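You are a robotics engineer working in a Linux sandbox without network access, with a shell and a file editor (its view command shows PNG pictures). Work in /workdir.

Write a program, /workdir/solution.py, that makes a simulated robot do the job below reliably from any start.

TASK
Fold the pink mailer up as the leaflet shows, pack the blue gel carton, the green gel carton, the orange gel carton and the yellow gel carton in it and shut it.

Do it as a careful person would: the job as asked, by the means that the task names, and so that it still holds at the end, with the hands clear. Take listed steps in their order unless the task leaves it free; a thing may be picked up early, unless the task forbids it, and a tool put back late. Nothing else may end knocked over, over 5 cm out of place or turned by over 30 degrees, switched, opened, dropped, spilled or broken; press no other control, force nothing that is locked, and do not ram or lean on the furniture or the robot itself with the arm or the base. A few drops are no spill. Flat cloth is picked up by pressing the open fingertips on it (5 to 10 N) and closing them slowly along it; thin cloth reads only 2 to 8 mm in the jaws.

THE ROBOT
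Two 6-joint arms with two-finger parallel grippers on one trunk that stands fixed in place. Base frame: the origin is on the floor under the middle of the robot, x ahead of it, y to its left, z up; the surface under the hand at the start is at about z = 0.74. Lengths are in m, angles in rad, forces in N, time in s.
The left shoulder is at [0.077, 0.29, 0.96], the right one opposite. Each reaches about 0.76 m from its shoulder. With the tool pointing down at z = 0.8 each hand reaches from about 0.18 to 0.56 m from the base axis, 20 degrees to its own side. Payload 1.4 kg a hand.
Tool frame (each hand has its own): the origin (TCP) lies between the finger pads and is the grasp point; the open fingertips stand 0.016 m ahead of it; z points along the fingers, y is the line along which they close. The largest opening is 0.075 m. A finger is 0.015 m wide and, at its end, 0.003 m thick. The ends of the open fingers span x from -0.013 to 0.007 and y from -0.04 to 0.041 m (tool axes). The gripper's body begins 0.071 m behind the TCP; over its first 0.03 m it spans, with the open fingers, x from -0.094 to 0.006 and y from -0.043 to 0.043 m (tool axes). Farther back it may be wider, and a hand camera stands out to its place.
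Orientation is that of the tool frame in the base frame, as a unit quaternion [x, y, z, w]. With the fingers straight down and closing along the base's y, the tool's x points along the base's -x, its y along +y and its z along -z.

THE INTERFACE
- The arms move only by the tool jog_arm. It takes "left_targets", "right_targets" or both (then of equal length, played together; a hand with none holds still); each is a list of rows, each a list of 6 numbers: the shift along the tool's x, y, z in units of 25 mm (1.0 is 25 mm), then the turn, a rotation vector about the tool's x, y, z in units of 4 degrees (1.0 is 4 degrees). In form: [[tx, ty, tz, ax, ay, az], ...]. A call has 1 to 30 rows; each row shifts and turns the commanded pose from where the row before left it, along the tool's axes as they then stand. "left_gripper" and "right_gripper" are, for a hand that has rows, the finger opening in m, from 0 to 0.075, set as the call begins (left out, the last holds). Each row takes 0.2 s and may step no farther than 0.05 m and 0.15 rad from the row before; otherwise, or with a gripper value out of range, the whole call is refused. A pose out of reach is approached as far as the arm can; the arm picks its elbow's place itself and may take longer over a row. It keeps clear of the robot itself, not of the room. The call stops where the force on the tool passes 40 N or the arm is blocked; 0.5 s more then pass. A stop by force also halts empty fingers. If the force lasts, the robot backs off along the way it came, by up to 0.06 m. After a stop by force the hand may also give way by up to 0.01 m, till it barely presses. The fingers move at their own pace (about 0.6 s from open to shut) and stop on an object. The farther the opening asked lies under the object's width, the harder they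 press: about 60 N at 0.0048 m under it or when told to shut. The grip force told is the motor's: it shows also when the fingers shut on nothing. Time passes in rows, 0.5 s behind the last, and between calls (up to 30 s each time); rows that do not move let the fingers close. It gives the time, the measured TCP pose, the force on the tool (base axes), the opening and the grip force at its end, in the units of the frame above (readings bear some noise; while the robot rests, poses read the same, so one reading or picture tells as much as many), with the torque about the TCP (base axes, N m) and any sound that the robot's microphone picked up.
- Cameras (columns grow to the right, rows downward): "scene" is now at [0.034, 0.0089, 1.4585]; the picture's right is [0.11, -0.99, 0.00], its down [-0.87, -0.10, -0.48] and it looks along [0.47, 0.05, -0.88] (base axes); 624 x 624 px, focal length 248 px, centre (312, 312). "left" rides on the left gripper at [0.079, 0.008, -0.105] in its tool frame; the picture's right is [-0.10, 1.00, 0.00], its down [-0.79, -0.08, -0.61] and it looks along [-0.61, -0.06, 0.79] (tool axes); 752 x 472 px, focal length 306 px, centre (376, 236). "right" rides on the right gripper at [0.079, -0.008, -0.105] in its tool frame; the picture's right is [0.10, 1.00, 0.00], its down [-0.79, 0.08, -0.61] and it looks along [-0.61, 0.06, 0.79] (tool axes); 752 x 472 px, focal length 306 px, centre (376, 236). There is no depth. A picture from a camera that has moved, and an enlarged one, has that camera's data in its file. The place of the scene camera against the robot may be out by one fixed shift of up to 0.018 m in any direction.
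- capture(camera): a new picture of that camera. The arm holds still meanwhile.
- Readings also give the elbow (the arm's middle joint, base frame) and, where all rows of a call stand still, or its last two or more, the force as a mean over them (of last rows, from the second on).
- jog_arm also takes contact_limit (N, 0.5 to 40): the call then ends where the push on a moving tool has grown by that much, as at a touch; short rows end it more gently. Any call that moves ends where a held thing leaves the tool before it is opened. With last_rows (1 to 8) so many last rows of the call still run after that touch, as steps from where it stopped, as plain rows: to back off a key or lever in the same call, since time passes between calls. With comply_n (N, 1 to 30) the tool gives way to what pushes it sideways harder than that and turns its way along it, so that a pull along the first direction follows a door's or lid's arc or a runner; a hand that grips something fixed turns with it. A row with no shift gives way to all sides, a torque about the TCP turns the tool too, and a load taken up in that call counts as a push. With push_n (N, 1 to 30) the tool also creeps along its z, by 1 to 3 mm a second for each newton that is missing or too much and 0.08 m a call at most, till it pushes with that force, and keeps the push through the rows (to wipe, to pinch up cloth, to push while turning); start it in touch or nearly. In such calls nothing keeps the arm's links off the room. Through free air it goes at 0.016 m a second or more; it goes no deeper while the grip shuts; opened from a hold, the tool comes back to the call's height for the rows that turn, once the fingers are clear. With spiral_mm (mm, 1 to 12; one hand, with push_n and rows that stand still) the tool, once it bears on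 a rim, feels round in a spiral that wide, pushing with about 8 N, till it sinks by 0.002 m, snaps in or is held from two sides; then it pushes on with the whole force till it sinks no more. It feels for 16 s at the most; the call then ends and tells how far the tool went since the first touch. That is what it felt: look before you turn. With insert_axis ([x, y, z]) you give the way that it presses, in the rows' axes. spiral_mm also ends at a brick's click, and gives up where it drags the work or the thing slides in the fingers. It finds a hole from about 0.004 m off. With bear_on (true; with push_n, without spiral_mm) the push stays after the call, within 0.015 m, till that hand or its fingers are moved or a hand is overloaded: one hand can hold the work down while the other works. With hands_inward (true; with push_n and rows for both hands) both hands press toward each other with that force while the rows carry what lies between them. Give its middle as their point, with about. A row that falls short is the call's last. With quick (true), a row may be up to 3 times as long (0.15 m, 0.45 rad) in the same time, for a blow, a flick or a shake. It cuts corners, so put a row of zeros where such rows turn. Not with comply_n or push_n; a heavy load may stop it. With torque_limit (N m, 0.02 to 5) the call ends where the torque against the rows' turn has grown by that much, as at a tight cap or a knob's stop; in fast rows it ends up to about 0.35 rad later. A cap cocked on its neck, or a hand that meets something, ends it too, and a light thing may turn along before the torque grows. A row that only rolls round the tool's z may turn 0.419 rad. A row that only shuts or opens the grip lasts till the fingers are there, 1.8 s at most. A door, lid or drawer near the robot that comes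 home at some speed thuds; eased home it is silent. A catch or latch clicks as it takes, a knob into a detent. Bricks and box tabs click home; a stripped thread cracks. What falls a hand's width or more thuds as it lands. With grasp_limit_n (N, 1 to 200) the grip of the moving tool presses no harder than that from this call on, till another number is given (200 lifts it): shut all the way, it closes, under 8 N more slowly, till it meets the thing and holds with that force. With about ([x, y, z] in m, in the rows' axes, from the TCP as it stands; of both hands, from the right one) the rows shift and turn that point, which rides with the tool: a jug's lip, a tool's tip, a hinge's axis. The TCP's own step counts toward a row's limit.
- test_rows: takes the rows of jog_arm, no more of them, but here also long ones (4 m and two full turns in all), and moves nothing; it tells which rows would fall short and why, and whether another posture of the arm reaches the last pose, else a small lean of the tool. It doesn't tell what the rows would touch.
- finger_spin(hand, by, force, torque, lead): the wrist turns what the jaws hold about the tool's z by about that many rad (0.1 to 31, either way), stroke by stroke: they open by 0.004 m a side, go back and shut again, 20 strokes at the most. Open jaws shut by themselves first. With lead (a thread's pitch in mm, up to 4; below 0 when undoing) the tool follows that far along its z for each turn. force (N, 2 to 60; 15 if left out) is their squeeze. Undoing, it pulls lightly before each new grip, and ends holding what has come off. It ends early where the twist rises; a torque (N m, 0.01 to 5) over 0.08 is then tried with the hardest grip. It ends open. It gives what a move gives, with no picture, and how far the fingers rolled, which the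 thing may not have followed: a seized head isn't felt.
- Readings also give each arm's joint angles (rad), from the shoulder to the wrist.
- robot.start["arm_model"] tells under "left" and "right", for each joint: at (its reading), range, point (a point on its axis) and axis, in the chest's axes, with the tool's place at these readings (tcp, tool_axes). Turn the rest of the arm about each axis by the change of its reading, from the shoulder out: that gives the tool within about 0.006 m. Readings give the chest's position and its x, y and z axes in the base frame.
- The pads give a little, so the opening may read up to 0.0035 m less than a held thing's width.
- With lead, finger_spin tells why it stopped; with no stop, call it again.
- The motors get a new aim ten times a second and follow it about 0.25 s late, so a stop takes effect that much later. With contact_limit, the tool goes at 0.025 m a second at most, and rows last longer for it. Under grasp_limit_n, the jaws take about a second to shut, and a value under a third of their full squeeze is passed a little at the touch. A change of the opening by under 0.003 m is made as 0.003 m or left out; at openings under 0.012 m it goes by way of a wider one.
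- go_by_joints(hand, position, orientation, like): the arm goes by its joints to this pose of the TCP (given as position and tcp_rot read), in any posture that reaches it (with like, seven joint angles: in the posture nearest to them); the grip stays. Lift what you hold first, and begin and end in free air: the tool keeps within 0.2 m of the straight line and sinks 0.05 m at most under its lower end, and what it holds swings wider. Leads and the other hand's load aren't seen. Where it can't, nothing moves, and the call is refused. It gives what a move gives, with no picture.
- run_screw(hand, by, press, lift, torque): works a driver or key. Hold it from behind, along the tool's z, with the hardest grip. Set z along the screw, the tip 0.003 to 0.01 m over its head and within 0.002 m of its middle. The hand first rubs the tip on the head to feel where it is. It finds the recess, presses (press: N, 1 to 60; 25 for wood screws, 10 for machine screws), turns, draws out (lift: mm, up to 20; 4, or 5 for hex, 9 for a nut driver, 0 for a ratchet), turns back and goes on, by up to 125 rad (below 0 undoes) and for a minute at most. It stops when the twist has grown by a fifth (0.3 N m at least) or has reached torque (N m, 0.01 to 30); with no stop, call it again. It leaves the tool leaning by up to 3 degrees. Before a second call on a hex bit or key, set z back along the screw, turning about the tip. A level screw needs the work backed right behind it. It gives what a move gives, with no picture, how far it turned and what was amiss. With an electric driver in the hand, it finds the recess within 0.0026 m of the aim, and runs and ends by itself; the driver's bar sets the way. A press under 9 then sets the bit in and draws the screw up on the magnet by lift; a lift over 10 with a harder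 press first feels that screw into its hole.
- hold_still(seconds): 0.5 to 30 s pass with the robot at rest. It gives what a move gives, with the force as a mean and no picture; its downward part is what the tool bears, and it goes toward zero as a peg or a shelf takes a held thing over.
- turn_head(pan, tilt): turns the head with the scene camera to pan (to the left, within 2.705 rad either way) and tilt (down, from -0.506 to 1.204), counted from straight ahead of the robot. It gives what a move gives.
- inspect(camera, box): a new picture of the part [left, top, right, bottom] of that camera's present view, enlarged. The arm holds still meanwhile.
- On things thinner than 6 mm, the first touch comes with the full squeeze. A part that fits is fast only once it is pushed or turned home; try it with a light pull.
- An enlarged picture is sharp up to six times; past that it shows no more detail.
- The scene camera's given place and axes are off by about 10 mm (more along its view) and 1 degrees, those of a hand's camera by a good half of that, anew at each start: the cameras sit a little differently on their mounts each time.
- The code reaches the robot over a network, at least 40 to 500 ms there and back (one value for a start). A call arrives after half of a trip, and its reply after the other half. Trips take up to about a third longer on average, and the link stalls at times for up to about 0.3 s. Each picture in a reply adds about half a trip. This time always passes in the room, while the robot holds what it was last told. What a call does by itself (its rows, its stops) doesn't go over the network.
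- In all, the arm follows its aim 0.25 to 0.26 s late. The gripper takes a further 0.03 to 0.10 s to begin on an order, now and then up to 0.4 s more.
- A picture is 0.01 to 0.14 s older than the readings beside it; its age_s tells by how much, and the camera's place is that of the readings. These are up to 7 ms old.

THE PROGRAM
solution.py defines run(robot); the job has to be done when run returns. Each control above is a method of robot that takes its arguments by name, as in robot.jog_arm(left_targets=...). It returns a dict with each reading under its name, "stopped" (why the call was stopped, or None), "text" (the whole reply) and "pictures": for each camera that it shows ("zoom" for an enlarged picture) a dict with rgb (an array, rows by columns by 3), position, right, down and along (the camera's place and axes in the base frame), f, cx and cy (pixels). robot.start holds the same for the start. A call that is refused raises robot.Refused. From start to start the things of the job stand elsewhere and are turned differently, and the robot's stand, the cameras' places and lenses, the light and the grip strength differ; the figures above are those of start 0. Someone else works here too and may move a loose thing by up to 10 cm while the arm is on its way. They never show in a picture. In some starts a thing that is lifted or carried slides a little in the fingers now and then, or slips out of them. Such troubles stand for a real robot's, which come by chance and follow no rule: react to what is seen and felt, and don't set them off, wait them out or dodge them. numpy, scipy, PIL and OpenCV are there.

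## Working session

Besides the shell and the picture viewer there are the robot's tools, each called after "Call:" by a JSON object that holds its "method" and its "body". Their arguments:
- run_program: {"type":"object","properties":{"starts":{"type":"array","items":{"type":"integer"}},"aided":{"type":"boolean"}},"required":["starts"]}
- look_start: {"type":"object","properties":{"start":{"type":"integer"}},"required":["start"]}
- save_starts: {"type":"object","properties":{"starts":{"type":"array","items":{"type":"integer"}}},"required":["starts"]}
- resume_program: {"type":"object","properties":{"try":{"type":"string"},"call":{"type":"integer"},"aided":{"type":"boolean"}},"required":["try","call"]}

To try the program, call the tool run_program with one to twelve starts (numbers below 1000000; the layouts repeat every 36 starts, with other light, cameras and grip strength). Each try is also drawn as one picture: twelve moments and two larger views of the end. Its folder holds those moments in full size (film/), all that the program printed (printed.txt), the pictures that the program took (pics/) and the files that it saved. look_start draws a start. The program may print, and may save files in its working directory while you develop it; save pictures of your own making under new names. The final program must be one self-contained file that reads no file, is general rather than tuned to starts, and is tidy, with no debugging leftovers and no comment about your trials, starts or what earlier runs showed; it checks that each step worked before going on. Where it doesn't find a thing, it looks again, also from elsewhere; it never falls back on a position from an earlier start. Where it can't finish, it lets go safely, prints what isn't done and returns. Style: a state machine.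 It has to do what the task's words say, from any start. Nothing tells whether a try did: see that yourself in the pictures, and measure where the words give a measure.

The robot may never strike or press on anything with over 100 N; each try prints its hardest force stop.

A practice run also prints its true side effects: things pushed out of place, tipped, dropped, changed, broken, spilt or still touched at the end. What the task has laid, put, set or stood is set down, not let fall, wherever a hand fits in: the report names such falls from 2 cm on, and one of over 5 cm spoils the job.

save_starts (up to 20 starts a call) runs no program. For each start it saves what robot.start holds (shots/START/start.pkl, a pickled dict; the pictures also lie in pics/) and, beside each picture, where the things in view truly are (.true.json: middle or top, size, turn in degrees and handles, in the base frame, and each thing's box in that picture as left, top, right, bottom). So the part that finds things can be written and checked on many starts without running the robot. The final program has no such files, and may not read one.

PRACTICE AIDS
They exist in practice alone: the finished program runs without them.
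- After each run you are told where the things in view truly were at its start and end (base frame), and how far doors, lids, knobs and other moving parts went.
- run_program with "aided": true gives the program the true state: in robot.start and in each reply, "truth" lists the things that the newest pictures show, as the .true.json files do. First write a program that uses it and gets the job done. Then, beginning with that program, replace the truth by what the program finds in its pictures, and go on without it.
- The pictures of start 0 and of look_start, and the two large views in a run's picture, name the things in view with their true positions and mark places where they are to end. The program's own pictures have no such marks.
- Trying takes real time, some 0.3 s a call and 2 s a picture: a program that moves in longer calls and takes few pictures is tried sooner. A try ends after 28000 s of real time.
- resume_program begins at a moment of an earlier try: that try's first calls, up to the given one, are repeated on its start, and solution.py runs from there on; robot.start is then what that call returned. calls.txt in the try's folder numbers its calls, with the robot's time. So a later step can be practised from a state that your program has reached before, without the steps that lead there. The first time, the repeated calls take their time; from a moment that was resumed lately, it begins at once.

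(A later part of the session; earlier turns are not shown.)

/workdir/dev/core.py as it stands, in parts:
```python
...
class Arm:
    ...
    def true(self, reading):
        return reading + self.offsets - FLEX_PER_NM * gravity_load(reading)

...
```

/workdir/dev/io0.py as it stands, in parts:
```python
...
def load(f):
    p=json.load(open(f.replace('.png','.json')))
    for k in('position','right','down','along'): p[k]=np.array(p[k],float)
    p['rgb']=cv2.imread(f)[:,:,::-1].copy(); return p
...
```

```bash
cd /workdir && cat src/60_hands.py
```

```text
# ---------------------------------------------------------------- carrying out the tracks

PARKED = np.array([1.2, 0.1, 1.7, 1.3, 0.0, 0.0])


class Hands:
    """Takes the arms along their plans."""

    def __init__(self, body):
        self.body, self.mailer, self.blocks = body, None, []

    def arm(self, plan):
        return self.body.arms[plan.side < 0]

    def go(self, arm, q, load=None, room=32.0):
        scene = Scene(self.mailer, self.blocks, self.body.other(arm).balls(), load)
        self.body.move(arm, timed(find_path(scene, arm.side, arm.opening, arm.aim, q, room), scene, arm.side, arm.opening))

    def park(self, arm):
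        parked = PARKED * (arm.side, 1, 1, 1, 1, 1)
        if abs(arm.aim - parked).max() > 0.05:
            self.go(arm, parked)

    def slide(self, arm, corners, step=8.0, **options):
        """Take the fingertips along straight lines from where they are through some postures."""
        self.body.move(arm, straight([arm.aim, *corners], arm.side, step)[0], **options)

    def stay(self, arm, rows, force=None, spot=TIP, **options):
        self.body.move(arm, [arm.aim] * rows, force, spot, **options)

    def draw_back(self, arm, distance):
        tcp, axes = tool_pose(arm.aim, arm.side)
        q = joints_for(tcp - distance * axes[:, 2], axes, arm.side)
        self.slide(arm, [q if joint_room(q) > 0 else joints_for(tcp + distance * UP, axes, arm.side)])

    def reach(self, plan):
        """Bring an arm to the second station of its plan."""
        arm = self.arm(plan)
        arm.opening = plan.track.stations[0].gap
        self.go(arm, plan.q[0])
        self.slide(arm, plan.q[1:2], grasp_limit_n=200)
        self.body.settle(arm)
        return arm

    def pry(self, plan):
        """Lift a flat panel by its edge far enough to leave it standing off the table."""
        arm, body, facts = self.reach(plan), self.body, plan.track.facts
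        panel, width, inner = PANELS[facts['name']], facts['width'], facts['inner'][plan.ways[0]]
        tcp, axes = tool_pose(plan.q[2], arm.side)
        rolls = np.arange(0, facts['top'] + BOARD / width, 1.5 * DEG)
        path = arm.posture(tcp + axes @ (TIP + inner),
                           turn(np.multiply.outer(rolls, self.mailer.way(panel.parent, panel.axis))) @ axes, TIP + inner)
        presses = np.outer(pry_press(facts['squeeze'], rolls), -UP)
        press = presses[0]
        body.move(arm, [plan.q[2]] * 3, press / 4, TIP - 0.3 * inner)
        arm.opening = width - 1
        self.stay(arm, 2, press / 4, TIP - 0.3 * inner)
        self.stay(arm, 4, np.outer([0.4, 0.7, 1, 1], press), TIP + 0.2 * inner)
        arm.opening = width - 16
        self.stay(arm, 4, press, TIP + 0.2 * inner, grasp_limit_n=facts['squeeze'])
        self.stay(arm, 3, press, TIP + np.outer([0.5, 0.8, 1], inner))
        self.note('shut', arm)  #DBG
        for part in np.array_split(np.arange(len(path)), 3):
            if arm.gap > arm.opening + 0.8:
                body.move(arm, path[part], presses[part], TIP + inner)
                press = presses[part[-1]]
                self.note('roll', arm)  #DBG
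        if arm.gap > arm.opening + 0.8:
            body.wait(6)
        self.stay(arm, 5, np.outer([0.8, 0.6, 0.4, 0.2, 0.1], press), TIP + inner)
        arm.opening = min(arm.gap + 6, 75.0)
        self.stay(arm, 2)
        self.draw_back(arm, 35.0)
        self.note('off', arm)  #DBG

    def pushes(self, plan, first, last, step=4.0):
        """Postures, forces and their spots for the rows from one station of a plan to another."""
        stations, ways = plan.track.stations[first:last + 1], plan.ways[first:last + 1]
        path, progress = straight(plan.q[np.r_[first:last + 1, last]], plan.side, step, step * 0.6 * DEG)
        forces = [np.zeros(3) if station.force is None else self.mailer.axes @ station.force for station in stations]
        return path, between(forces, progress), between([s.spot[way] for s, way in zip(stations, ways)], progress)

    def follow(self, plan, first, last, **options):
        self.body.move(self.arm(plan), *self.pushes(plan, first, last), **options)
        self.note('at %d' % last, self.arm(plan))  #DBG

    def steer(self, plan, first, last, rows=5):
        """Follow stations in short moves, and after each make up for what the card has pushed the arm aside."""
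        arm, (path, forces, spots) = self.arm(plan), self.pushes(plan, first, last)
        start, end = (plan.track.stations[k].gap for k in (first, last))
        count = min(len(path), max(1 + len(path) // (rows + 1), int(abs(end - start) / 5)))
        for part in np.array_split(np.arange(len(path)), count):
            gap = start + (end - start) * (part.mean() + 1) / len(path)
            arm.opening = 0.0 if gap < 6 else max(gap, 12.5)
            self.body.move(arm, path[part], forces[part], spots[part])
            arm.correct()
        self.note('at %d' % last, arm)  #DBG

    def relax(self, arm):
        for share in (0.5, 0.0):
            arm.bias = share * arm.bias
            self.stay(arm, 1)

    def pinch(self, arm, q, force=200):
        """Shut the fingers on a panel while going to a posture."""
        arm.opening = 0.0
        self.body.move(arm, np.r_[np.linspace(arm.aim, q, 4)[1:], [q] * 3], grasp_limit_n=force)
        self.note('pinch', arm)  #DBG
        if not 0.3 * BOARD < arm.gap < 3 * BOARD:
            raise Trouble('the fingers missed the card')

    def overfold(self, plan, force=200):
        """Pinch a wall and fold it far over, wait till its crease has given, bring it back and let go."""
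        arm, top = self.reach(plan), len(plan.q) - 6
        self.pinch(arm, plan.q[2], force)
        for k in range(2, top, 2):
            self.follow(plan, k, min(k + 2, top))
        self.body.wait(9)
        self.note('held', arm, True)  #DBG
        self.follow(plan, top, top + 4)
        arm.opening = plan.track.stations[-1].gap
        self.stay(arm, 2)
        self.slide(arm, plan.q[-1:])
        self.note('off', arm)  #DBG

    def hold(self, plan):
        """Press the mailer down, and follow the stations that are left with the same force."""
        arm, stations = self.reach(plan), plan.track.stations
        force, spot = stations[2].force, stations[2].spot[plan.ways[2]]
        self.slide(arm, plan.q[2:3], 4.0)
        self.note('touch', arm)  #DBG
        self.stay(arm, 6, np.outer([0.15, 0.3, 0.5, 0.75, 1, 1], force), spot)
        self.note('hold', arm)  #DBG
        for k in range(3, len(stations) - 1):
            force = force + np.clip(0.2 * arm.lag * (1, 1, 0), -1, 1)
            arm.opening = stations[k].gap
            self.body.move(arm, plan.q[k], force, spot)
            self.note('cinch', arm)  #DBG

    def unhold(self, plan):
        arm, station = self.arm(plan), plan.track.stations[2]
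        self.stay(arm, 5, np.outer([0.75, 0.5, 0.3, 0.15, 0], station.force), station.spot[plan.ways[2]])
        self.slide(arm, plan.q[-1:])

    def work(self, action, plan, holder=None):
        """Carry out a plan, with the other hand holding the mailer if there is a plan for that."""
        if holder:
            self.hold(holder)
        result = action(plan)
        if holder:
            self.unhold(holder)
        return result

    def stroke(self, plan):
        """Push a panel far over with the fingertips and wait till its crease has given."""
        arm, top = self.reach(plan), len(plan.q) - 5
        for k in range(1, top, 3):
            self.steer(plan, k, min(k + 3, top))
        for _ in range(3):
            self.body.wait(2)
            arm.correct()
            self.stay(arm, 1, *[part[-1] for part in self.pushes(plan, top, top)[1:]])
        self.note('held', arm, True)  #DBG
        self.steer(plan, top, top + 3)
        self.relax(arm)
        self.slide(arm, plan.q[-1:])

    def roll(self, plan):
        """Roll a side flap over the ears and squeeze the double wall till its tabs have clicked."""
        arm, stations, self.body.heard = self.reach(plan), plan.track.stations, ''
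        for k in range(1, len(stations) - 4):
            self.steer(plan, k, k + 1)
            if np.linalg.norm(arm.lag) > 15:
                raise Trouble('the side wall is stuck')
        self.relax(arm)
        for squeeze in (6, 9, 6):
            if self.body.heard.count('click') < 2:
                self.seat(plan, squeeze)
        arm.opening = stations[-1].gap
        self.stay(arm, 2)
        self.slide(arm, plan.q[-2:])
        return self.body.heard.count('click') >= 2

    def seat(self, plan, squeeze):
        """Squeeze a double wall flat, then stroke it downward with a light grip."""
        arm, press = self.arm(plan), plan.track.stations[-3].force
        arm.opening = 0.0
        self.stay(arm, 4, grasp_limit_n=200)
        self.note('squeezed', arm)  #DBG
        self.stay(arm, 4, grasp_limit_n=squeeze)
        self.body.move(arm, np.linspace(arm.aim, plan.q[-3], 5)[1:], np.outer([0.4, 0.7, 1, 1], press))
        self.stay(arm, 4, np.outer([1, 0.7, 0.3, 0], press))
        self.note('seated', arm)  #DBG
        arm.opening = plan.track.stations[-1].gap
        self.stay(arm, 2)
        self.slide(arm, plan.q[-2:-1], grasp_limit_n=200)

    def close(self, plan):
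        """Bring the lid down with its tuck flap bent in, and press it home."""
        arm, home = self.reach(plan), len(plan.q) - 3
        for k in range(1, home):
            self.steer(plan, k, k + 1)
        self.body.wait(10)
        self.note('held', arm, True)  #DBG
        self.steer(plan, home, home + 1)
        self.relax(arm)
        self.slide(arm, plan.q[-1:])

    def drag(self, plan, end):
        """Take the mailer by its front wall and slide it over the table."""
        arm = self.reach(plan)
        self.pinch(arm, plan.q[2])
        self.slide(arm, plan.q[3:-2], 6.0)
        self.body.settle(arm)
        self.mailer, arm.opening = end, plan.track.stations[-1].gap
        self.stay(arm, 2)
        self.note('dragged', arm)  #DBG
        self.slide(arm, plan.q[-1:])

    def carry(self, plan):
        """Take a carton, bring it to its place and set it down."""
        arm, stations, facts, way = self.reach(plan), plan.track.stations, plan.track.facts, plan.ways[0]
        arm.opening = 0.0
        self.stay(arm, 6, grasp_limit_n=CARTON_GRIP)
        self.note('grip', arm)  #DBG
        try:
            self.check_grip(arm)
            arm.load = np.c_[(CARTON_BALLS[:, :3] - facts['spot'][way]) @ facts['grip'][way] + TIP, CARTON_BALLS[:, 3]]
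            self.slide(arm, plan.q[2:3], 6.0)
            self.note('lifted', arm)  #DBG
            self.check_grip(arm)
            self.go(arm, plan.q[3], arm.load, 22.0)
            self.slide(arm, plan.q[4:5], 6.0)
            self.body.settle(arm)
            self.note('above', arm, True)  #DBG
            self.check_grip(arm)
            self.slide(arm, plan.q[5:6], 4.0)
            self.stay(arm, 2)
            self.note('down', arm)  #DBG
        finally:
            arm.load = None
        arm.opening = arm.gap + stations[5].gap - CARTON[1]
        self.stay(arm, 3)
        self.note('open', arm)  #DBG
        self.slide(arm, plan.q[6:], 6.0)

    @staticmethod
    def check_grip(arm):
        if not CARTON[1] - 6 < arm.gap < CARTON[1] + 4:
            raise Trouble('the carton is not in the fingers')
```

```bash
cd /workdir && cat src/50_sight.py src/52_find_card.py src/56_eyes.py
```

```text
# ---------------------------------------------------------------- pictures

PLATFORM = np.array([(175, 440, 900), (175, -440, 900), (-110, -440, 900), (-110, 440, 900)], float)


def camera_of(picture):
    """The place and axes of a picture's camera as the robot tells them."""
    axes = np.array([picture['right'], picture['down'], picture['along']], float).T
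    return 1000 * np.array(picture['position'], float), Rotation.from_matrix(axes).as_matrix()


class View:
    """A picture, its camera's place and axes, and the part of it that the arms hide."""

    def __init__(self, picture, camera, arms=()):
        self.place, self.axes = camera
        self.focal, self.centre = picture['f'], np.array([picture['cx'], picture['cy']]) - 0.5
        self.rgb = np.asarray(picture['rgb'], 'f4')
        red, green, blue = np.moveaxis(np.log(cv2.GaussianBlur(self.rgb, (0, 0), 0.8) + 12), -1, 0)
        self.pink, self.yellow, self.light = red + blue - 2 * green, 2 * (green - blue), (red + green + blue) / 3
        self.open = np.pad(np.ones(np.subtract(red.shape, 6), 'f4'), 3)
        for x, y, z, radius in arms:
            self.hide_ball(np.array([x, y, z]), radius)
        self.hide(PLATFORM)

    def hide(self, corners):
        """Rule out the part of the picture that a convex polygon covers."""
        if ((corners - self.place) @ self.axes[:, 2]).min() > 5:
            cv2.fillConvexPoly(self.open, self.pixels(corners).astype('i4'), 0)

    def hide_ball(self, middle, radius):
        distance = np.linalg.norm(middle - self.place)
        if distance > 1.2 * radius:
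            around = np.linspace(0, 2 * np.pi, 16)
            ring = np.c_[np.cos(around), np.sin(around), 0 * around] @ tool_axes(middle - self.place, (0.1, 1, 0.2)).T
            self.hide(middle + ring * radius / np.sqrt(1 - (radius / distance) ** 2))

    def seen_from(self, place, axes):
        view = copy.copy(self)
        view.place, view.axes = place, axes
        return view

    def pixels(self, points):
        local = (points - self.place) @ self.axes
        return self.centre + self.focal * local[..., :2] / np.maximum(local[..., 2:], 1e-3)

    def rays(self, pixels):
        return np.concatenate([(pixels - self.centre) / self.focal, np.ones(pixels.shape[:-1] + (1,))], -1) @ self.axes.T

    def on_level(self, points, height=TABLE):
        """The points at some height that lie behind or before some points."""
        rays = points - self.place
        return self.place + rays * (height - self.place[2]) / np.minimum(rays[..., 2:], -1e-6)

    def from_above(self, *layers):
        """Some layers of the picture, laid out on the cells of the ground."""
        pixels = self.pixels(Ground.POINTS)
        return [self.at(layer, pixels) for layer in layers]

    @staticmethod
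    def at(layer, pixels):
        return map_coordinates(layer, [pixels[..., 1], pixels[..., 0]], order=1)


class Ground:
    """A grid of cells over the table."""

    CELL, CORNER, SHAPE = 4.0, np.array([0.0, -900.0]), (275, 450)
    POINTS = np.dstack([CORNER + CELL * np.moveaxis(np.indices(SHAPE), 0, -1), np.full(SHAPE, TABLE)])

    @classmethod
    def cells(cls, points):
        return (points[..., :2] - cls.CORNER) / cls.CELL

    @classmethod
    def fill(cls, polygons):
        """The cells under some convex polygons."""
        mask = np.zeros(cls.SHAPE, 'u1')
        for polygon in polygons:
            corners = np.round(8 * cls.cells(polygon)[:, ::-1]).astype('i4')
            cv2.fillConvexPoly(mask, cv2.convexHull(corners), 1, shift=3)
        return mask


def grown(mask, cells):
    """A mask grown by some cells, or shrunk where their number is negative."""
    disc = cv2.getStructuringElement(cv2.MORPH_ELLIPSE, (2 * abs(cells) + 1,) * 2)
    return (cv2.dilate if cells > 0 else cv2.erode)(mask.astype('u1'), disc) > 0
# ---------------------------------------------------------------- finding the mailer in pictures

NAMES = list(PANELS)
CORNERS = np.array([panel.outline[np.arange(11) % len(panel.outline)] for panel in PANELS.values()])


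def edge_samples():
    """Points round each panel, off the thumb notch and the tabs: panel, point, outward way, and whether it is cut there."""
    flat, samples = Mailer(np.zeros(3), np.eye(3)), []
    for index, (name, panel) in enumerate(PANELS.items()):
        for a, b, normal in zip(panel.outline, np.roll(panel.outline, -1, 0), panel.normals):
            count = int(np.linalg.norm(b - a) / 5)
            for point in a + np.outer((np.arange(count) + 0.5) / max(count, 1), b - a):
                u, v = abs(point[:2])
                if not (name == 'front' and u < 14 and v > 100 or u > 238 and 20 < v < 51):
                    samples.append((index, point, normal))
    panels, points, normals = map(np.array, zip(*samples))
    return panels, points, normals, np.min([flat.distance(name, points + normals) for name in PANELS], axis=0) > 0.1 - BOARD / 2


EDGE_PANEL, EDGE_POINT, EDGE_NORMAL, EDGE_IS_CUT = edge_samples()


def frames_of(mailer):
    return [np.array(part) for part in zip(*(mailer.frames[name] for name in NAMES))]


def corners_of(mailer):
    origins, axes = frames_of(mailer)
    return origins[:, None] + CORNERS @ np.swapaxes(axes, 1, 2)


def card_depth(mailer, eye, rays):
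    """How many of their lengths some rays go before they meet the card; infinite where they miss it."""
    corners, normals = corners_of(mailer) - eye, frames_of(mailer)[1][:, :, 2]
    offsets = (corners[:, 0] * normals).sum(1)[:, None]
    fences = np.cross(corners[:, :-1], corners[:, 1:]) * np.sign(offsets)[:, :, None]
    inside = (fences.astype('f4') @ rays.T.astype('f4')).min(1) > 0
    return np.where(inside, abs(offsets / (normals @ rays.T + 1e-12)), np.inf).min(0)


def outline_marks(mailer, view):
    """The samples at which the pink should end in a view: their panels, flat points, pixels and outward ways there."""
    origins, axes = frames_of(mailer)
    axes = axes[EDGE_PANEL]
    middles, out, face = origins[EDGE_PANEL] + apply(axes, EDGE_POINT), apply(axes, EDGE_NORMAL), axes[:, :, 2]
    sight = unit(middles - view.place)
    facing = (sight * face).sum(1)
    lift = -np.sign(facing) * np.where(EDGE_IS_CUT | ((sight * out).sum(1) > 0), 1, -1) * BOARD / 2
    points = middles + lift[:, None] * face
    pixels = view.pixels(points)
    along, outward = (view.pixels(points + way) - pixels for way in (np.cross(face, out), out))
    normals = unit(along[:, ::-1] * (1, -1))
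    normals *= np.sign((normals * outward).sum(1))[:, None]
    good = np.flatnonzero((abs(facing) > 0.12) & (view.at(view.open, pixels) > 0.99))
    good = good[card_depth(mailer, view.place, points[good] - view.place) > 1]
    scale = np.linalg.norm(along[good], axis=1, keepdims=True)
    good = good[np.isinf(card_depth(mailer, view.place, view.rays(pixels[good] + (2 + 3 * scale) * normals[good])))]
    return EDGE_PANEL[good], EDGE_POINT[good] + np.outer(lift[good], UP), pixels[good], normals[good]


def strongest(response, steps, reach):
    """For each row the place and height of its highest peak, with a liking for near ones."""
    peaks = (response[:, 1:-1] >= response[:, :-2]) & (response[:, 1:-1] >= response[:, 2:])
    best = 1 + (peaks * response[:, 1:-1] * np.exp(-0.5 * (steps[1:-1] / reach) ** 2)).argmax(1)
    before, peak, after = (response[np.arange(len(best)), best + k] for k in (-1, 0, 1))
    shift = 0.25 * (after - before) / np.maximum(2 * peak - before - after, 1e-6)
    return steps[best] + shift, peak * peaks[np.arange(len(best)), best - 1]


def measure_outline(mailer, view, reach):
    """Where the pink does end near each mark: panel, flat point, outward way, place along that way, and if found."""
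    panels, points, pixels, normals = outline_marks(mailer, view)
    steps = np.arange(-reach - 3, reach + 3.1, 0.5)
    lines = pixels[:, None] + steps[:, None] * normals[:, None]
    pink, clear = view.at(view.pink, lines), view.at(view.open, lines) > 0.99
    shift, height = strongest((pink[:, :-4] - pink[:, 4:]) * clear[:, :-4] * clear[:, 4:], steps[2:-2], reach)
    return panels, points, normals, (pixels * normals).sum(1) + shift, height > 0.1


def fit_edges(model, spread, reaches):
    """Fit the numbers of a model, which gives the mailer and the views, to the card's edges.

    Gives the numbers, their covariance, and how many of the marks lie on an edge and how many don't.
    """
    spread = np.asarray(spread, float)
    x = np.zeros(len(spread))

    def misses(numbers):
        mailer, views = model(numbers * spread)
        origins, axes = frames_of(mailer)
        return np.concatenate([(view.pixels(origins[panels] + apply(axes[panels], points)) * normals).sum(1) - targets
                               for view, (panels, points, normals, targets, _) in zip(views, marks)])

    for reach in reaches:
        mailer, views = model(x * spread)
        marks = [measure_outline(mailer, view, reach) for view in views]
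        found, miss, start, scale = np.concatenate([mark[-1] for mark in marks]), misses(x), x, max(reach / 4, 1.0)
        rates = np.array([misses(x + step) - miss for step in 1e-3 * np.eye(len(x))]).T / 1e-3
        for width in (2, 1.4, 1, 1):
            now = miss + rates @ (x - start)
            weights = found / (1 + (now / (width * scale)) ** 2) ** 2 / scale ** 2
            information = rates.T @ (weights[:, None] * rates) + np.eye(len(x))
            x = x - np.linalg.solve(information, rates.T @ (weights * now) + x)
    good = found & (abs(misses(x)) < 1.5)
    return x * spread, np.linalg.inv(information) * np.outer(spread, spread), (good.sum(), (~good).sum())


def pivot_of(place, axes):
    """The point about which a camera is taken to be turned; for a hand's camera it lies near the fingertips."""
    return place + 130 * axes[..., 2]


def shifted(mailer, x):
    return Mailer.lying(*(mailer.place[:2] + x[:2]), mailer.heading + x[2], mailer.angles)


def fit_camera(mailer, view, spread, reaches, loose=1e-3):
    """The mailer and the view with its camera put where the outline shows it to be, and how well that is known."""
    pivot = pivot_of(view.place, view.axes)

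    def model(x):
        rotation = turn(x[3:6])
        return shifted(mailer, x[6:]), [view.seen_from(pivot + x[:3] + rotation @ (view.place - pivot), rotation @ view.axes)]

    x, covariance, counts = fit_edges(model, np.r_[np.repeat(spread, 3), loose * np.array([50, 50, 0.1])], reaches)
    return model(x)[0], model(x)[1][0], covariance[:6, :6], counts


def search_mailer(view, mailer, turns):
    """The mailer shifted, and turned by one of some angles, so that its shape covers the pink of a wide view best."""
    pink, yellow, light, clear = view.from_above(view.pink, view.yellow, view.light, view.open)
    wood = (clear > 0.99) & (yellow > np.percentile(yellow[clear > 0.99], 88))
    least = np.median(pink[wood]) + np.interp(light, [5.25, 5.5], [0.3, 0.13])
    evidence = np.pad(np.clip((pink - least) / 0.08, -1, 1) * clear, 60).astype('f4')
    best = -np.inf, mailer
    for angle in turns:
        tried = Mailer.lying(*mailer.place[:2], mailer.heading + angle, mailer.angles)
        shadow = view.on_level(corners_of(tried))
        away = np.r_[Ground.POINTS[137, 225, :2] - (shadow.min((0, 1)) + shadow.max((0, 1)))[:2] / 2, 0]
        shape = Ground.fill(shadow + away)[57:218, 145:306]
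        scores = cv2.matchTemplate(evidence, (2.0 * shape - grown(shape, 8)).astype('f4'), cv2.TM_CCORR)
        cell = np.unravel_index(scores.argmax(), scores.shape)
        if scores[cell] / shape.sum() > best[0]:
            shift = away[:2] + Ground.CELL * (np.array(cell) + 20 - (137, 225))
            share = 1 - (corners_of(tried)[..., 2].mean() - TABLE) / (view.place[2] - TABLE)
            best = scores[cell] / shape.sum(), Mailer.lying(*(tried.place[:2] + share * shift), tried.heading, tried.angles)
    return best[::-1]
# ---------------------------------------------------------------- the cameras and their calibration

SHOTS = 9
CALIBRATION_SPREAD = np.r_[[2 * DEG] * 6, [6.0] * 3, [0.6 * DEG] * 3]
ARM_NOISE = np.repeat([0.7, 0.2 * DEG], 3)


class Eyes:
    """Takes pictures, and knows where the cameras truly are."""

    def __init__(self, body):
        self.body, self.robot, self.camera, self.told = body, body.robot, None, None
        for arm in body.arms:
            tcp, axes = tool_pose(arm.reading, arm.side)
            place, camera_axes = camera_of(self.robot.start['pictures'][arm.name])
            arm.mount = (place - tcp) @ axes, axes.T @ camera_axes

    def hidden(self, carrier=None):
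        balls = [arm.balls() + (0, 0, 0, 10) for arm in self.body.arms if arm is not carrier]
        if carrier:
            balls.append(placed(hand_balls(carrier.gap, FINE_FINGER) + (0, 0, 0, 5), *carrier.pose))
        return np.vstack(balls)

    def wide(self):
        picture = self.robot.capture(camera='scene')['pictures']['scene']
        self.told = View(picture, camera_of(picture))
        self.camera = self.camera or camera_of(picture)
        return View(picture, self.camera, self.hidden())

    def close(self, points, margin):
        """An enlarged picture of some points and what lies within a margin round them."""
        wide = self.told.seen_from(*self.camera)
        pixels = wide.pixels(np.reshape(points, (-1, 1, 3)) + margin * np.vstack([np.eye(2, 3), -np.eye(2, 3)])).reshape(-1, 2)
        full = min(wide.open.shape)
        size = int(np.clip(np.ptp(pixels, axis=0).max(), full / 6, full))
        left, top = np.clip((pixels.min(0) + pixels.max(0) - size) / 2, 0, full - size).astype(int).tolist()
        picture = self.robot.inspect(camera='scene', box=[left, top, left + size, top + size])['pictures']['zoom']
        return View(picture, self.camera, self.hidden())

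    def hand(self, arm):
        self.body.wait(0.5)
        return View(self.robot.capture(camera=arm.name)['pictures'][arm.name], arm.camera(arm.q), self.hidden(arm))


def survey_postures(scene, arm):
    """Postures over the middle of the table, as unlike each other as can be, in which the hand's camera sees the mailer."""
    random, outline = np.random.default_rng(1), scene.mailer.point('base', EDGE_POINT[EDGE_IS_CUT])
    q = arm.posture(random.uniform((250, -200, TABLE + 95), (560, 380, TABLE + 170), (3000, 3)), random.choice(GRID, 3000))
    q = q[joint_room(q) > 0.15]
    places, axes = arm.camera(q)
    local = (outline - places[:, None]) @ axes
    seen = (abs(local[..., :2]) < local[..., 2:] * (1.1, 0.7)).all(-1) & ((local[..., 1] < 0) | (abs(local[..., 0]) > 0.6 * local[..., 2]))
    q = q[np.argsort(-(seen * np.minimum(1, 300 / local[..., 2].clip(1)) ** 2).sum(1))[:150]]
    q = q[scene.room(q, arm.side, 0.0, 45.0) >= 45]
    if len(q) < SHOTS:
        raise Trouble('no room to look at the mailer from nearby')
    chosen, scale = [q[0]], np.array([2, 2, 1.5, 1, 1, 0.7])
    while len(chosen) < SHOTS:
        chosen.append(q[np.linalg.norm((q[:, None] - chosen) * scale, axis=-1).min(1).argmax()])
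    route = [arm.aim]
    while chosen:
        route.append(chosen.pop(int(np.linalg.norm((chosen - route[-1]) * JOINT_REACH, axis=1).argmin())))
    return route[1:]


class Calibration:
    """Finds the joints' offsets, the mounts of the hand's cameras and the flat mailer's place from pictures of it."""

    def __init__(self, arms, mailer):
        self.arms, self.first, self.mailer = arms, mailer, mailer
        self.mounts, self.shots, self.fits = [arm.mount for arm in arms], [], {}
        self.spread = np.r_[CALIBRATION_SPREAD, CALIBRATION_SPREAD, 15.0, 15.0, 1.2 * DEG]
        self.x = np.zeros(len(self.spread))

    def adopt(self, x):
        self.x, x = x, x * self.spread
        for arm, (place, axes), own in zip(self.arms, self.mounts, x[:24].reshape(2, 12)):
            arm.offsets, arm.mount = own[:6], (place + own[6:9], turn(own[9:]) @ axes)
        self.mailer = shifted(self.first, x[24:])

    def measure(self, index, spread, reaches):
        """Find from where, in the mailer's frame, a picture was taken."""
        arm, reading, view = self.shots[index]
        _, view, covariance, (good, bad) = fit_camera(self.mailer, view.seen_from(*arm.camera(arm.true(reading))), spread, reaches)
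        self.fits.pop(index, None)
        if good > 50 and good > 3 * bad:
            weight = np.linalg.cholesky(np.linalg.inv(covariance + np.diag(ARM_NOISE ** 2))).T
            self.fits[index] = (pivot_of(view.place, view.axes) - self.mailer.place) @ self.mailer.axes, self.mailer.axes.T @ view.axes, weight

    def misses(self, x):
        self.adopt(x)
        misses = [x]
        for index, (pivot, axes, weight) in self.fits.items():
            arm, reading, _ = self.shots[index]
            camera = arm.camera(arm.true(reading))
            misses.append(weight @ np.r_[pivot_of(*camera) - self.mailer.point('base', pivot), turn_vector(camera[1] @ (self.mailer.axes @ axes).T)])
        return np.concatenate(misses)

    def solve(self):
        self.adopt(least_squares(self.misses, self.x, loss='soft_l1', f_scale=2.0, xtol=1e-3).x)

    def finish(self):
        """Go over all pictures with what the others have shown; tells whether each arm has enough good ones."""
        for spread, reaches in (((30, 0.08), (40, 30, 20, 12, 8, 5, 3, 3)), ((12, 0.04), (16, 10, 6, 4, 3, 3)), ((12, 0.04), (5, 3, 3))):
            for index in range(len(self.shots)):
                self.measure(index, spread, reaches)
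            self.solve()
        return all(sum(self.shots[index][0] is arm for index in self.fits) >= 5 for arm in self.arms)
```

```bash
cd /workdir && cat exp/common.py exp/c.py dev/c1.py dev/c2.py build.py && cat dev/mock.py
```

```text
import pickle
np.set_printoptions(suppress=True,precision=1,linewidth=200)
CAL7={'left':([0.75,-0.16,0.75,-0.67,-1.69,0.77],[-1.8,8.24,6.56],[0.07,0.05,-0.29]),'right':([0.62,0.39,-1.41,1.72,-2.81,1.28],[0.89,-0.66,3.35],[0.26,0.22,0.41])}
TRUE_NAMES={'front':'front wall','back':'back wall','tuck':'tuck flap'}
def true_name(n):
    n=TRUE_NAMES.get(n,n).replace('outer','outer wall').replace('inner','inner wall').replace(' top',' wall top').replace(' wing',' lid wing')
    return 'pink mailer '+n
KNOWN={}
def true_mailer(truth):
    for t in truth: KNOWN[t['name']]=t
    m=KNOWN['pink mailer']; ang={}
    for n in PANELS:
        t=KNOWN.get(true_name(n))
        if t and 'now' in t: ang[n]=t['now']*DEG
    for w,kids in(('front',['left front ear','right front ear']),('back',['left back ear','right back ear'])):
        v=[np.arcsin(min(1,abs(t['axis'][2]))) if abs(t['axis'][2])<.7 else np.arccos(np.hypot(*t['axis'][:2])) for t in truth if t['name'] in map(true_name,kids) and 'axis' in t]
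        if v and true_name(w) not in [t['name'] for t in truth] and ang.get(w,0)<88*DEG: ang[w]=np.mean(v); KNOWN[true_name(w)]={'now':ang[w]/DEG}; truth.append({'name':true_name(w),'now':ang[w]/DEG})
    yaw=m['yaw']*DEG
    ts=[t for t in truth if 'pivot' in t and t['name'] in map(true_name,('front','back','left outer','right outer'))]
    c=np.array(m['centre'][:2])*1000
    if len(ts)>=3:
        nom={true_name('front'):(0,-66.5),true_name('back'):(0,66.5),true_name('left outer'):(-108.3,0),true_name('right outer'):(108.3,0)}
        A=np.array([nom[t['name']] for t in ts]+[(0,0)]); B=np.array([t['pivot'][:2] for t in ts]+[m['centre'][:2]])*1000
        a,b=A-A.mean(0),B-B.mean(0); y2=np.arctan2((a[:,0]*b[:,1]-a[:,1]*b[:,0]).sum(),(a*b).sum())
        if abs(np.angle(np.exp(1j*(y2-yaw))))<DEG: yaw=y2; c=B.mean(0)-about(2,yaw)[:2,:2]@A.mean(0)
    return Mailer.lying(*c,yaw,ang)
class Lab(Hands):
    def __init__(s,robot,cal=CAL7):
        s.robot=robot; b=Body(robot); Hands.__init__(s,b); s.mock='Mock' in str(robot)
        for arm in b.arms:
            arm.offsets=np.array(cal[arm.name][0])*DEG; arm.aim=arm.q
        truth=robot.capture(camera='scene')['truth']
        s.mailer=true_mailer(robot.start.get('truth',[])+truth)
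        s.blocks=[Block(np.array(t['centre'])*1000,(100,60,45),t['yaw']*DEG) for t in truth if 'gel carton' in t['name']]
        for arm in b.arms: b.anchor(arm,arm.reading)
        take=b.take; keys=set(b.reply)
        def loud(r):
            take(r)
            for l in r['text'].splitlines():
                if any(w in l.lower() for w in('sound','click','heard','thud','micro')): print('   SOUND t%.0f'%r['t'],l[:150])
        b.take=loud
    def angles(s,m,tr=None):
        seen=None if tr is None else {t['name'] for t in tr}; old=getattr(s,'shown',{})
        ks=[k for k,v in m.angles.items() if (abs(v)>1.5*DEG if tr is None else true_name(k) in seen and abs(v-old.get(k,0))>0.6*DEG)]
        s.shown={**old,**{k:m.angles[k] for k in ks}}
        return ' '.join('%s=%.0f'%(k.replace('left ','L').replace('right ','R').replace(' ear','E'),m.angles[k]/DEG) for k in ks)
    quiet=()
    def note(s,tag,arm,pic=False):
        if tag.split()[0] in s.quiet: true_mailer(s.body.reply.get('truth',[])); return
        r=s.body.reply; tr=s.robot.capture(camera='scene' if pic is True else pic)['truth'] if pic else r.get('truth',[]); m=true_mailer(tr)
        t,R=tool_pose(arm.aim,arm.side); A=about(2,s.mailer.heading); c=np.array(KNOWN['pink mailer']['centre'])*1000
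        f=lambda v:' '.join('%.0f'%x for x in v@A)
        print(f' {tag:8s}{arm.name[0]} t{r["t"]:.0f} gap {arm.gap:.1f} lag',f(arm.point()-t-R@TIP),'rot',f(turn_vector(arm.pose[1]@R.T)/DEG),'F',f(np.linalg.lstsq(spot_rates(arm.q,arm.side,TIP)/(STICTION*STIFFNESS)[:,None],(arm.command-arm.reading)/STICTION,rcond=None)[0]),'|',s.angles(m,tr),'| moved',f(c-s.mailer.place),'%.0f'%((m.heading-s.mailer.heading)/DEG))
    def clear(s,expect={}):
        for arm in s.body.arms: s.park(arm)
        tr=s.robot.capture(camera='scene')['truth']; s.mailer=true_mailer(tr); seen={t['name'] for t in tr}
        guess={k:v for k,v in expect.items() if true_name(k) not in seen and (s.mock or abs(KNOWN.get(true_name(k),{}).get('now',999)-v)>25)}
        for k,v in guess.items(): KNOWN[true_name(k)]={'now':v}
        s.mailer=s.mailer.folded({k:v*DEG for k,v in guess.items()}); s.mailer=s.mailer.folded({k:0.0 for k,v in s.mailer.angles.items() if abs(v)<3*DEG})
        if s.mock: s.expect={**getattr(s,'expect',{}),**{k:v*DEG for k,v in expect.items()}}; s.mailer=s.mailer.folded(s.expect)
        print('seen',s.mailer.place[:2],'lid %.1f'%(s.mailer.heading/DEG+90),' '.join(w for w in s.angles(s.mailer).split() if not(s.mailer.angles['left outer']>1.5<s.mailer.angles['right outer'] and re.search('front|back|outer|top|inner',w))),*(['guessed',len(guess)] if guess else []),'t',s.body.reply['t'])
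    def drag_to(s,x,y,lid):
        a=np.array([*s.mailer.place[:2],s.mailer.heading]); b=np.array([x,y,(lid-90)*DEG])
        ms=[Mailer.lying(*p,s.mailer.angles) for p in np.linspace(a,b,6)]
        ps=[drag_track(s.mailer.angles,6).solve(ms[:1]*2+ms+ms[-1:]*2,sd,s.blocks) for sd in(1,-1)]
        s.drag(min([p for p in ps if p],key=lambda p:p.cost),ms[-1])
    def pick(s,options):
        out=[]
        for t,h in options:
            for side in(1,-1):
                p=solve_pair(t,h,s.mailer,side,s.blocks) if h else (t.solve(s.mailer,side,s.blocks),)
                if p and p[0]: out.append(p)
        if not out: raise Trouble('no plan')
        best=min(out,key=lambda p:sum(x.cost for x in p))
        for p in best:
            k=min(2,len(p.q)-2); t,R=tool_pose(p.q[k],p.side); print('plan',SIDES[-p.side],'cost %.2f'%p.cost,'tip',(t+R@TIP-s.mailer.place)@s.mailer.axes,'z',R[:,2]@s.mailer.axes*10,'x',R[:,0]@s.mailer.axes*10,*(['bend',(p.track.facts['bend'][p.ways]/DEG).round().astype(int)] if 'bend' in p.track.facts else []))
        return best
def run(robot):
    lab=Lab(robot)
    try: lab.clear(); steps(lab)
    except Trouble as e: print('TROUBLE',e)
    finally: pickle.dump(lab.body.log,open('log.pkl','wb'))
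def shapes_of(t):
    n=len(t.stations); return [t.stations[i].mailer for i in [0,n//3,n//2,n-5,n-1]]
def grid(us,vs): return [(u,v) for u in us for v in vs]
import pickle
np.set_printoptions(suppress=True,precision=1,linewidth=200)
class Tap:
    "records pictures"
    def __init__(s,r): s.r=r; s.start=r.start; s.pics=[]
    def __getattr__(s,k):
        f=getattr(s.r,k)
        if k not in('capture','inspect'): return f
        def g(**kw):
            r=f(**kw); s.pics.append({**s.body.reply,**r}); return r
        return g
def run(robot):
    robot=Tap(robot); body=Body(robot); eyes=Eyes(body); robot.body=body; hands=Hands(body)
    try:
        hands.mailer=Mailer.lying(400,0,0)
        for arm in body.arms: body.anchor(arm,arm.reading)
        for arm in body.arms: hands.park(arm)
        body.take(robot.turn_head(pan=0.0,tilt=1.0)); body.wait(1)
        m,score=search_mailer(eyes.wide(),hands.mailer,np.arange(0,360,4)*DEG)
        cs=[np.array(t['centre'])*1000 for t in robot.pics[-1]['truth'] if 'gel' in t['name']]
        m,view,_,counts=fit_camera(m,eyes.close(corners_of(m),45),(15,DEG),(30,20,12,8,5,3,3),1)
        eyes.camera=view.place,view.axes; hands.mailer=m
        eyes.close(np.array(cs),70)
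        hands.blocks=[Block(c,(110,110,50)) for c in cs]
        for arm in body.arms:
            arm.opening=0.0
            for q in survey_postures(Scene(m,hands.blocks,body.other(arm).balls()),arm):
                hands.go(arm,q,room=40); eyes.hand(arm)
            hands.park(arm)
        eyes.wide()
        print('%.2f'%score,counts)
    except Trouble as e: print('TROUBLE',e)
    pickle.dump((robot.start,robot.pics),open('data.pkl','wb'))
import sys,pickle,time,glob; sys.path.insert(0,'/workdir/dev')
from core import *
np.set_printoptions(suppress=True,precision=1,linewidth=200)
class R: pass
def calib(run,verbose=True):
    start,pics=pickle.load(open(run+'/data.pkl','rb'))
    r=R(); r.start=start; b=Body(r); e=Eyes(b); T={t['name']:t for p in pics for t in p['truth']}
    b.take(pics[0]); p=pics[0]['pictures']['scene']; wide=View(p,camera_of(p),e.hidden())
    m,s=search_mailer(wide,Mailer.lying(400,0,0),np.arange(0,360,4)*DEG)
    p=pics[1]['pictures']['zoom']; m,zv,_,c=fit_camera(m,View(p,camera_of(p),e.hidden()),(15,DEG),(30,20,12,8,5,3,3),1)
    cal=Calibration(b.arms,m); t=time.time()
    for rep in pics[3:-1]:
        b.take(rep); n=list(rep['pictures'])[0]; arm=b.arms[n=='right']
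        cal.shots.append((arm,arm.reading,View(rep['pictures'][n],arm.camera(arm.q),e.hidden(arm))))
    ok=cal.finish(); tm=T['pink mailer']; tp=np.array(tm['centre'][:2])*1000
    res=[]
    for i,(pv,ax,w) in cal.fits.items():
        arm,rd,_=cal.shots[i]; cam=arm.camera(arm.true(rd))
        res.append(np.r_[pivot_of(*cam)-cal.mailer.point('base',pv),turn_vector(cam[1]@(cal.mailer.axes@ax).T)/DEG])
        if verbose: print(i,arm.name[0],res[-1],np.sqrt(np.diag(np.linalg.inv(w.T@w)))[:3])
    print(run[-12:],ok,len(cal.fits),'first',m.place[:2]-tp,'final',cal.mailer.place[:2]-tp,'%.2f'%((cal.mailer.heading/DEG-tm['yaw']+180)%360-180),'rms',np.sqrt(np.mean(np.square(res),0)).round(2).tolist(),'%.0fs'%(time.time()-t))
    x=cal.x*cal.spread
    for k in(0,12): print('   ',x[k:k+6]/DEG,x[k+6:k+9],x[k+9:k+12]/DEG)
    cam=(cal.mailer.point('base',(zv.place-m.place)@m.axes),cal.mailer.axes@m.axes.T@zv.axes)
    return b,e,cal,cam,pics,T
if __name__=='__main__':
    for run in sorted(glob.glob('/workdir/runs/'+sys.argv[1]+'*')): calib(run,len(sys.argv)>2)
from c1 import *
def fit_f(mailer,view,reaches):
    pivot=pivot_of(view.place,view.axes)
    def model(x):
        R=turn(x[3:6]); v=view.seen_from(pivot+x[:3]+R@(view.place-pivot),R@view.axes); v.focal=view.focal*(1+x[6]); return mailer,[v]
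    x,cov,c=fit_edges(model,np.r_[[30]*3,[.05]*3,.1],reaches); return x,np.sqrt(np.diag(cov)),c
b,e,cal,cam,pics,T=calib(glob.glob('/workdir/runs/056*')[0],False)
for i,(arm,rd,v) in enumerate(cal.shots):
    v=v.seen_from(*arm.camera(arm.true(rd))); x,s,c=fit_f(cal.mailer,v,(12,8,5,3,3,3))
    print(i,arm.name[0],'f%% %.1f +- %.1f'%(x[6]*100,s[6]*100),np.array(c),'dist %.0f'%np.linalg.norm(v.place-cal.mailer.place),(rd/DEG).round().astype(int),gravity_load(rd))
p=pics[1]['pictures']['zoom']; x,s,c=fit_f(cal.mailer,View(p,cam),(5,3,3,3)); print(x[6]*100,s[6]*100,c,cam[0]-camera_of(p)[0])
ims=[]
for i in (0,8,9,13,15,16):
    arm,rd,v=cal.shots[i]; v=v.seen_from(*arm.camera(arm.true(rd))); im=v.rgb[:,:,::-1].astype('u1').copy(); im[v.open<.5]//=2
    for q in outline_marks(cal.mailer,v)[2]: cv2.circle(im,tuple(np.round(q).astype(int).tolist()),1,(255,0,0),-1)
    ims.append(cv2.resize(im,(533,334)))
cv2.imwrite('/workdir/pics/a.png',np.vstack([np.hstack(ims[:3]),np.hstack(ims[3:])]))
import sys,glob
read=lambda ps,keep: '\n\n'.join(''.join(l for l in open(p) if keep or not l.rstrip().endswith('#DBG')).rstrip()+'\n' for p in ps)
core=sorted(glob.glob('/workdir/src/[0-9]*.py')); final=sys.argv[1:]==['final']
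parts=core if final else core+sys.argv[1:]
open('/workdir/solution.py','w').write(read(parts,not final))
open('/workdir/dev/core.py','w').write(read(core,True))
compile(open('/workdir/solution.py').read(),'solution.py','exec')
"""dry run of solution.py against an ideal arm with no physics"""
import sys,pickle,runpy,copy,time,os; sys.path.insert(0,'/workdir/dev')
import json
from core import *
class Refused(Exception): pass
class Mock:
    Refused=Refused
    def __init__(s,n):
        s.start=pickle.load(open(f'/workdir/shots/{n}/start.pkl','rb'))
        s.start['truth']=json.load(open(f'/workdir/shots/{n}/pics/000_scene.true.json'))['things']
        s.pose={h:[np.array(s.start[h+'_position'])*1000,Rotation.from_quat(s.start[h+'_tcp_rot']).as_matrix()] for h in('left','right')}
        s.q={h:joints_for(*s.pose[h],sd) for h,sd in(('left',1),('right',-1))}; s.gap={'left':.075,'right':.075}; s.t=0; s.calls=0
    def reply(s):
        r=dict(s.start); r.update(t=s.t,stopped=None,text=''); s.calls+=1
        for h,sd in(('left',1),('right',-1)):
            q=joints_for(*s.pose[h],sd); q=s.q[h]=np.clip(s.q[h],q-STICTION,q+STICTION); r[h+'_joint angles']=[-sd*q[0],q[1],0,q[2],q[3],np.pi/2+sd*q[4],-sd*q[5]]; r[h+'_finger_gap']=s.gap[h]
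        return r
    def jog_arm(s,**k):
        for h,sd in(('left',1),('right',-1)):
            rows=k.get(h+'_targets') or []
            assert len(rows)<=30
            for r in np.array(rows):
                assert np.linalg.norm(r[:3])*25<=50 and np.linalg.norm(r[3:])*4*DEG<=0.15,r
                p,R=s.pose[h]; s.pose[h]=[p+R@r[:3]*25,R@turn(r[3:]*4*DEG)]
                q=joints_for(*s.pose[h],sd); s.q[h]=np.clip(s.q[h],q-STICTION,q+STICTION); assert joint_room(q)>-0.002 or (q[2]>0.26 and joint_room(np.r_[q[:2],1,q[3:]])>-0.002),(h,q)
            if h+'_gripper' in k: s.gap[h]=k[h+'_gripper'] or 0.0027; assert 0<=s.gap[h]<=0.075
        s.t+=0.7+0.2*max(len(k.get(h+'_targets') or []) for h in s.gap); return s.reply()
    def go_by_joints(s,hand,position,orientation,like=None):
        s.pose[hand]=[np.array(position)*1000,Rotation.from_quat(orientation).as_matrix()]; return s.reply()
    def hold_still(s,seconds): s.t+=seconds; return s.reply()
    def turn_head(s,**k): return s.reply()
    def capture(s,camera): return dict(pictures={camera:s.start['pictures'][camera]},truth=s.start['truth'])
    def inspect(s,camera,box): return dict(pictures={'zoom':s.start['pictures'][camera]},truth=s.start['truth'])
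if len(sys.argv)>2 and sys.argv[-1][0]=="@":
    POSE=[float(x) for x in sys.argv.pop()[1:].split(",")]; _i=Mock.__init__
    def _init(s,n):
        _i(s,n); s.start["truth"]=[t for t in s.start["truth"] if "pivot" not in t]
        for t in s.start["truth"]:
            if t["name"]=="pink mailer": t["centre"]=[POSE[0]/1000,POSE[1]/1000,.741]; t["yaw"]=POSE[2]-90
    Mock.__init__=_init
if __name__=='__main__':
    os.makedirs('/tmp/mock',exist_ok=True); os.chdir('/tmp/mock')
    for n in sys.argv[1:]:
        t=time.time(); r=Mock(int(n)); runpy.run_path('/workdir/solution.py')['run'](r); print('start',n,'sim',round(r.t),'calls',r.calls,'cpu',round(time.time()-t,1))
```

View /workdir/pics/a.png

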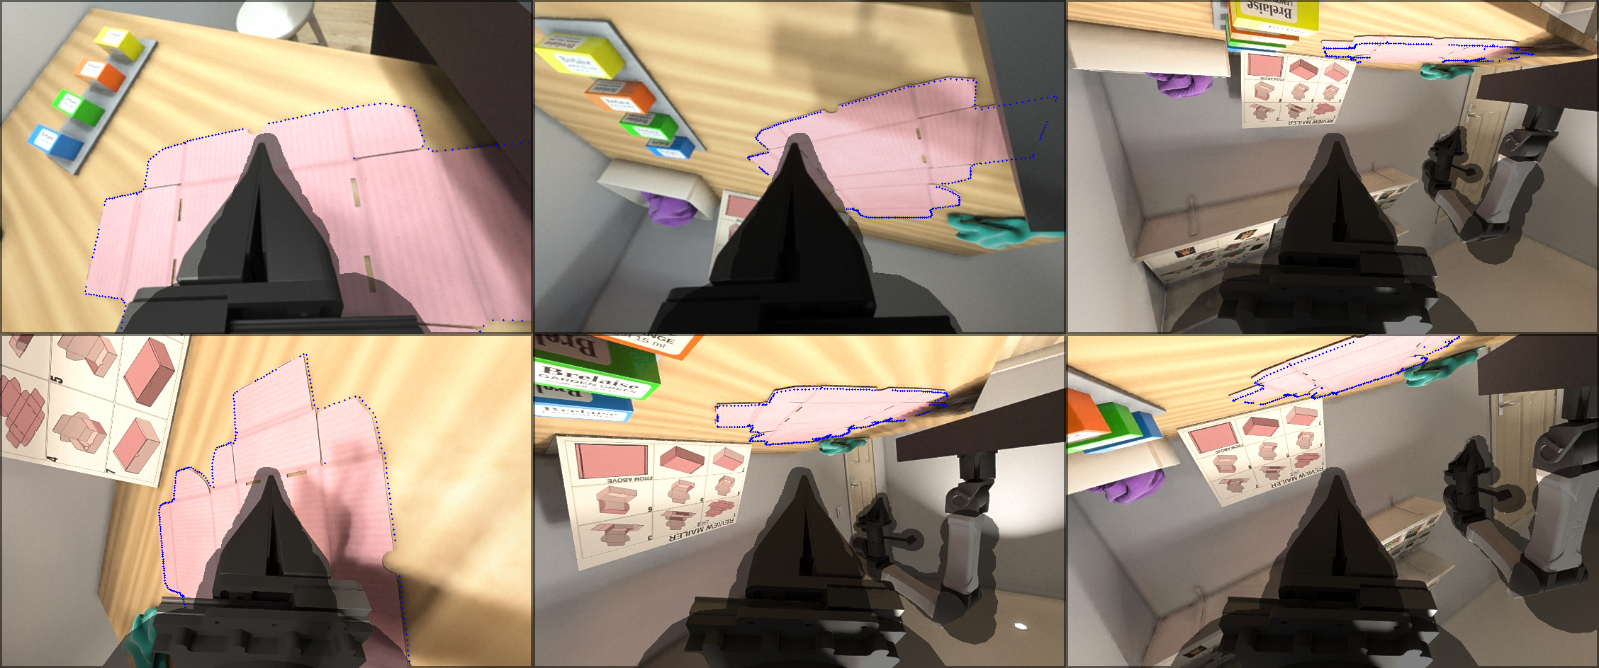

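```bash
cd /workdir && cat dev/lay.py dev/io0.py dev/v1.py; cat dev/f7.py | head -40; python3 - <<'E'
import json
for t in json.load(open('shots/9/pics/000_scene.true.json'))['things']:
    if 'pink mailer ' not in t['name']: print({k:v for k,v in t.items() if k!='box'})
E
```

```text
import json,glob,numpy as np
def things(n):
    out={}
    for f in sorted(glob.glob(f'/workdir/shots/{n}/pics/*.true.json')):
        for t in json.load(open(f))['things']: out[t['name']]=t
    return out
if __name__=='__main__':
  for n in range(36):
    T=things(n); m=T['pink mailer']; s='%2d m(%d,%d,%d)'%(n,m['centre'][0]*1000,m['centre'][1]*1000,m['yaw']+90)
    for k,t in T.items():
        if 'gel carton' in k:
            c=np.array(t['centre'][:2])*1000; sd=np.sign(c[1]); d=c-(60,300*sd); a=(t['yaw']-np.degrees(np.arctan2(d[1],d[0]))+90)%180-90
            s+=' %s(%d,%d r%d a%d)'%(k[0],*c,np.hypot(*d),a)
    print(s)
import json,glob,numpy as np,cv2
def load(f):
    p=json.load(open(f.replace('.png','.json')))
    for k in('position','right','down','along'): p[k]=np.array(p[k],float)
    p['rgb']=cv2.imread(f)[:,:,::-1].copy(); return p
def run(n): return sorted(glob.glob(f'/workdir/runs/{n}*'))[-1]
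import sys,pickle,time; sys.path.insert(0,'/workdir/dev')
from core import *
from lay import things
np.set_printoptions(suppress=True,precision=1,linewidth=200)
class R: pass
def startview(n):
    r=R(); r.start=pickle.load(open(f'/workdir/shots/{n}/start.pkl','rb')); b=Body(r)
    p=r.start['pictures']['scene']; balls=np.vstack([a.balls() for a in b.arms])+(0,0,0,12)
    return View(p,camera_of(p),balls),b
if __name__=='__main__':
  print(len(EDGE_PANEL),EDGE_IS_CUT.sum())
  for n in range(36):
    v,b=startview(n); t=time.time()
    m,s=search_mailer(v,Mailer.lying(400,0,0),np.arange(0,360,4)*DEG); T=things(n)['pink mailer']
    v2,cov,c=fit_camera(m,v,20,.05,(10,8,6,4,3,3))
    print(n,'%.2f'%s,m.place[:2]-np.array(T['centre'][:2])*1000,'%.0f'%((m.heading/DEG-T['yaw']+180)%360-180),np.array(c),v2.place-v.place,'%.1fs'%(time.time()-t),end=' | ' if n%2==0 else '\n')
from f5 import *
from lay import things
A=SEQ['BOX2'][4]; A.update(lid=-17*DEG,tuck=62*DEG)
def cartons(n):
    T=things(n); cs=[Block(np.array(t['centre'])*1000,CARTON-(0,5,3),t['yaw']*DEG) for k,t in T.items() if 'gel carton' in k]
    return sorted(cs,key=lambda c:min(np.hypot(*(c.middle-arm_base(s))[:2]) for s in(1,-1)))
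def bestp(ts,m,bl):
    ps=[p for t in ts for sd in(1,-1) for p in[t.solve(m,sd,bl)] if p]
    return min(ps,key=lambda p:p.cost) if ps else None
if __name__=='__main__':
  x,y,lid=eval(sys.argv[1]); m=Mailer.lying(x,y,(lid-90)*DEG,A)
  for n in eval(sys.argv[2]):
    cs=cartons(n); out=[]; t0=time.time()
    for i,c in enumerate(cs):
        bl=cs[i+1:]; ps=[bestp([pack_track(m,c,k)],m,bl) for k in range(4)]
        s=''.join('-' if not p else 'LR'[p.side<0] for p in ps)
        if '-' in s:
            p=bestp([fetch_track(m,c,(380,250*sd),-sd*h*DEG) for sd in(1,-1) for h in(10,190)],m,bl); s+=' f'+('-' if not p else '%s%.2f'%('LR'[p.side<0],p.cost))
            if not p or p.cost>.5: p=bestp([rake_track(m,c,w,70) for w in(1,-1)],m,bl); s+=' r'+('-' if not p else '%s%.2f'%('LR'[p.side<0],p.cost))
        out.append('%-19s'%s)
    print('%2d'%n,*out,flush=True)
{'name': 'pink mailer', 'centre': [0.357, 0.334, 0.741], 'size': [0.216, 0.133, 0.003], 'yaw': -11.0, 'tilt': 0, 'foot_top_z': [0.74, 0.743]}
{'name': 'blue gel carton', 'centre': [0.678, 0.097, 0.766], 'size': [0.085, 0.036, 0.036], 'yaw': 144.0, 'tilt': 0, 'foot_top_z': [0.748, 0.784]}
{'name': 'green gel carton', 'centre': [0.634, 0.043, 0.766], 'size': [0.085, 0.036, 0.036], 'yaw': 139.0, 'tilt': 0, 'foot_top_z': [0.748, 0.784]}
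{'name': 'orange gel carton', 'centre': [0.59, -0.011, 0.766], 'size': [0.085, 0.036, 0.036], 'yaw': 142.0, 'tilt': 0, 'foot_top_z': [0.748, 0.784]}
{'name': 'yellow gel carton', 'centre': [0.545, -0.065, 0.766], 'size': [0.085, 0.036, 0.036], 'yaw': 138.0, 'tilt': 0, 'foot_top_z': [0.748, 0.784]}
```

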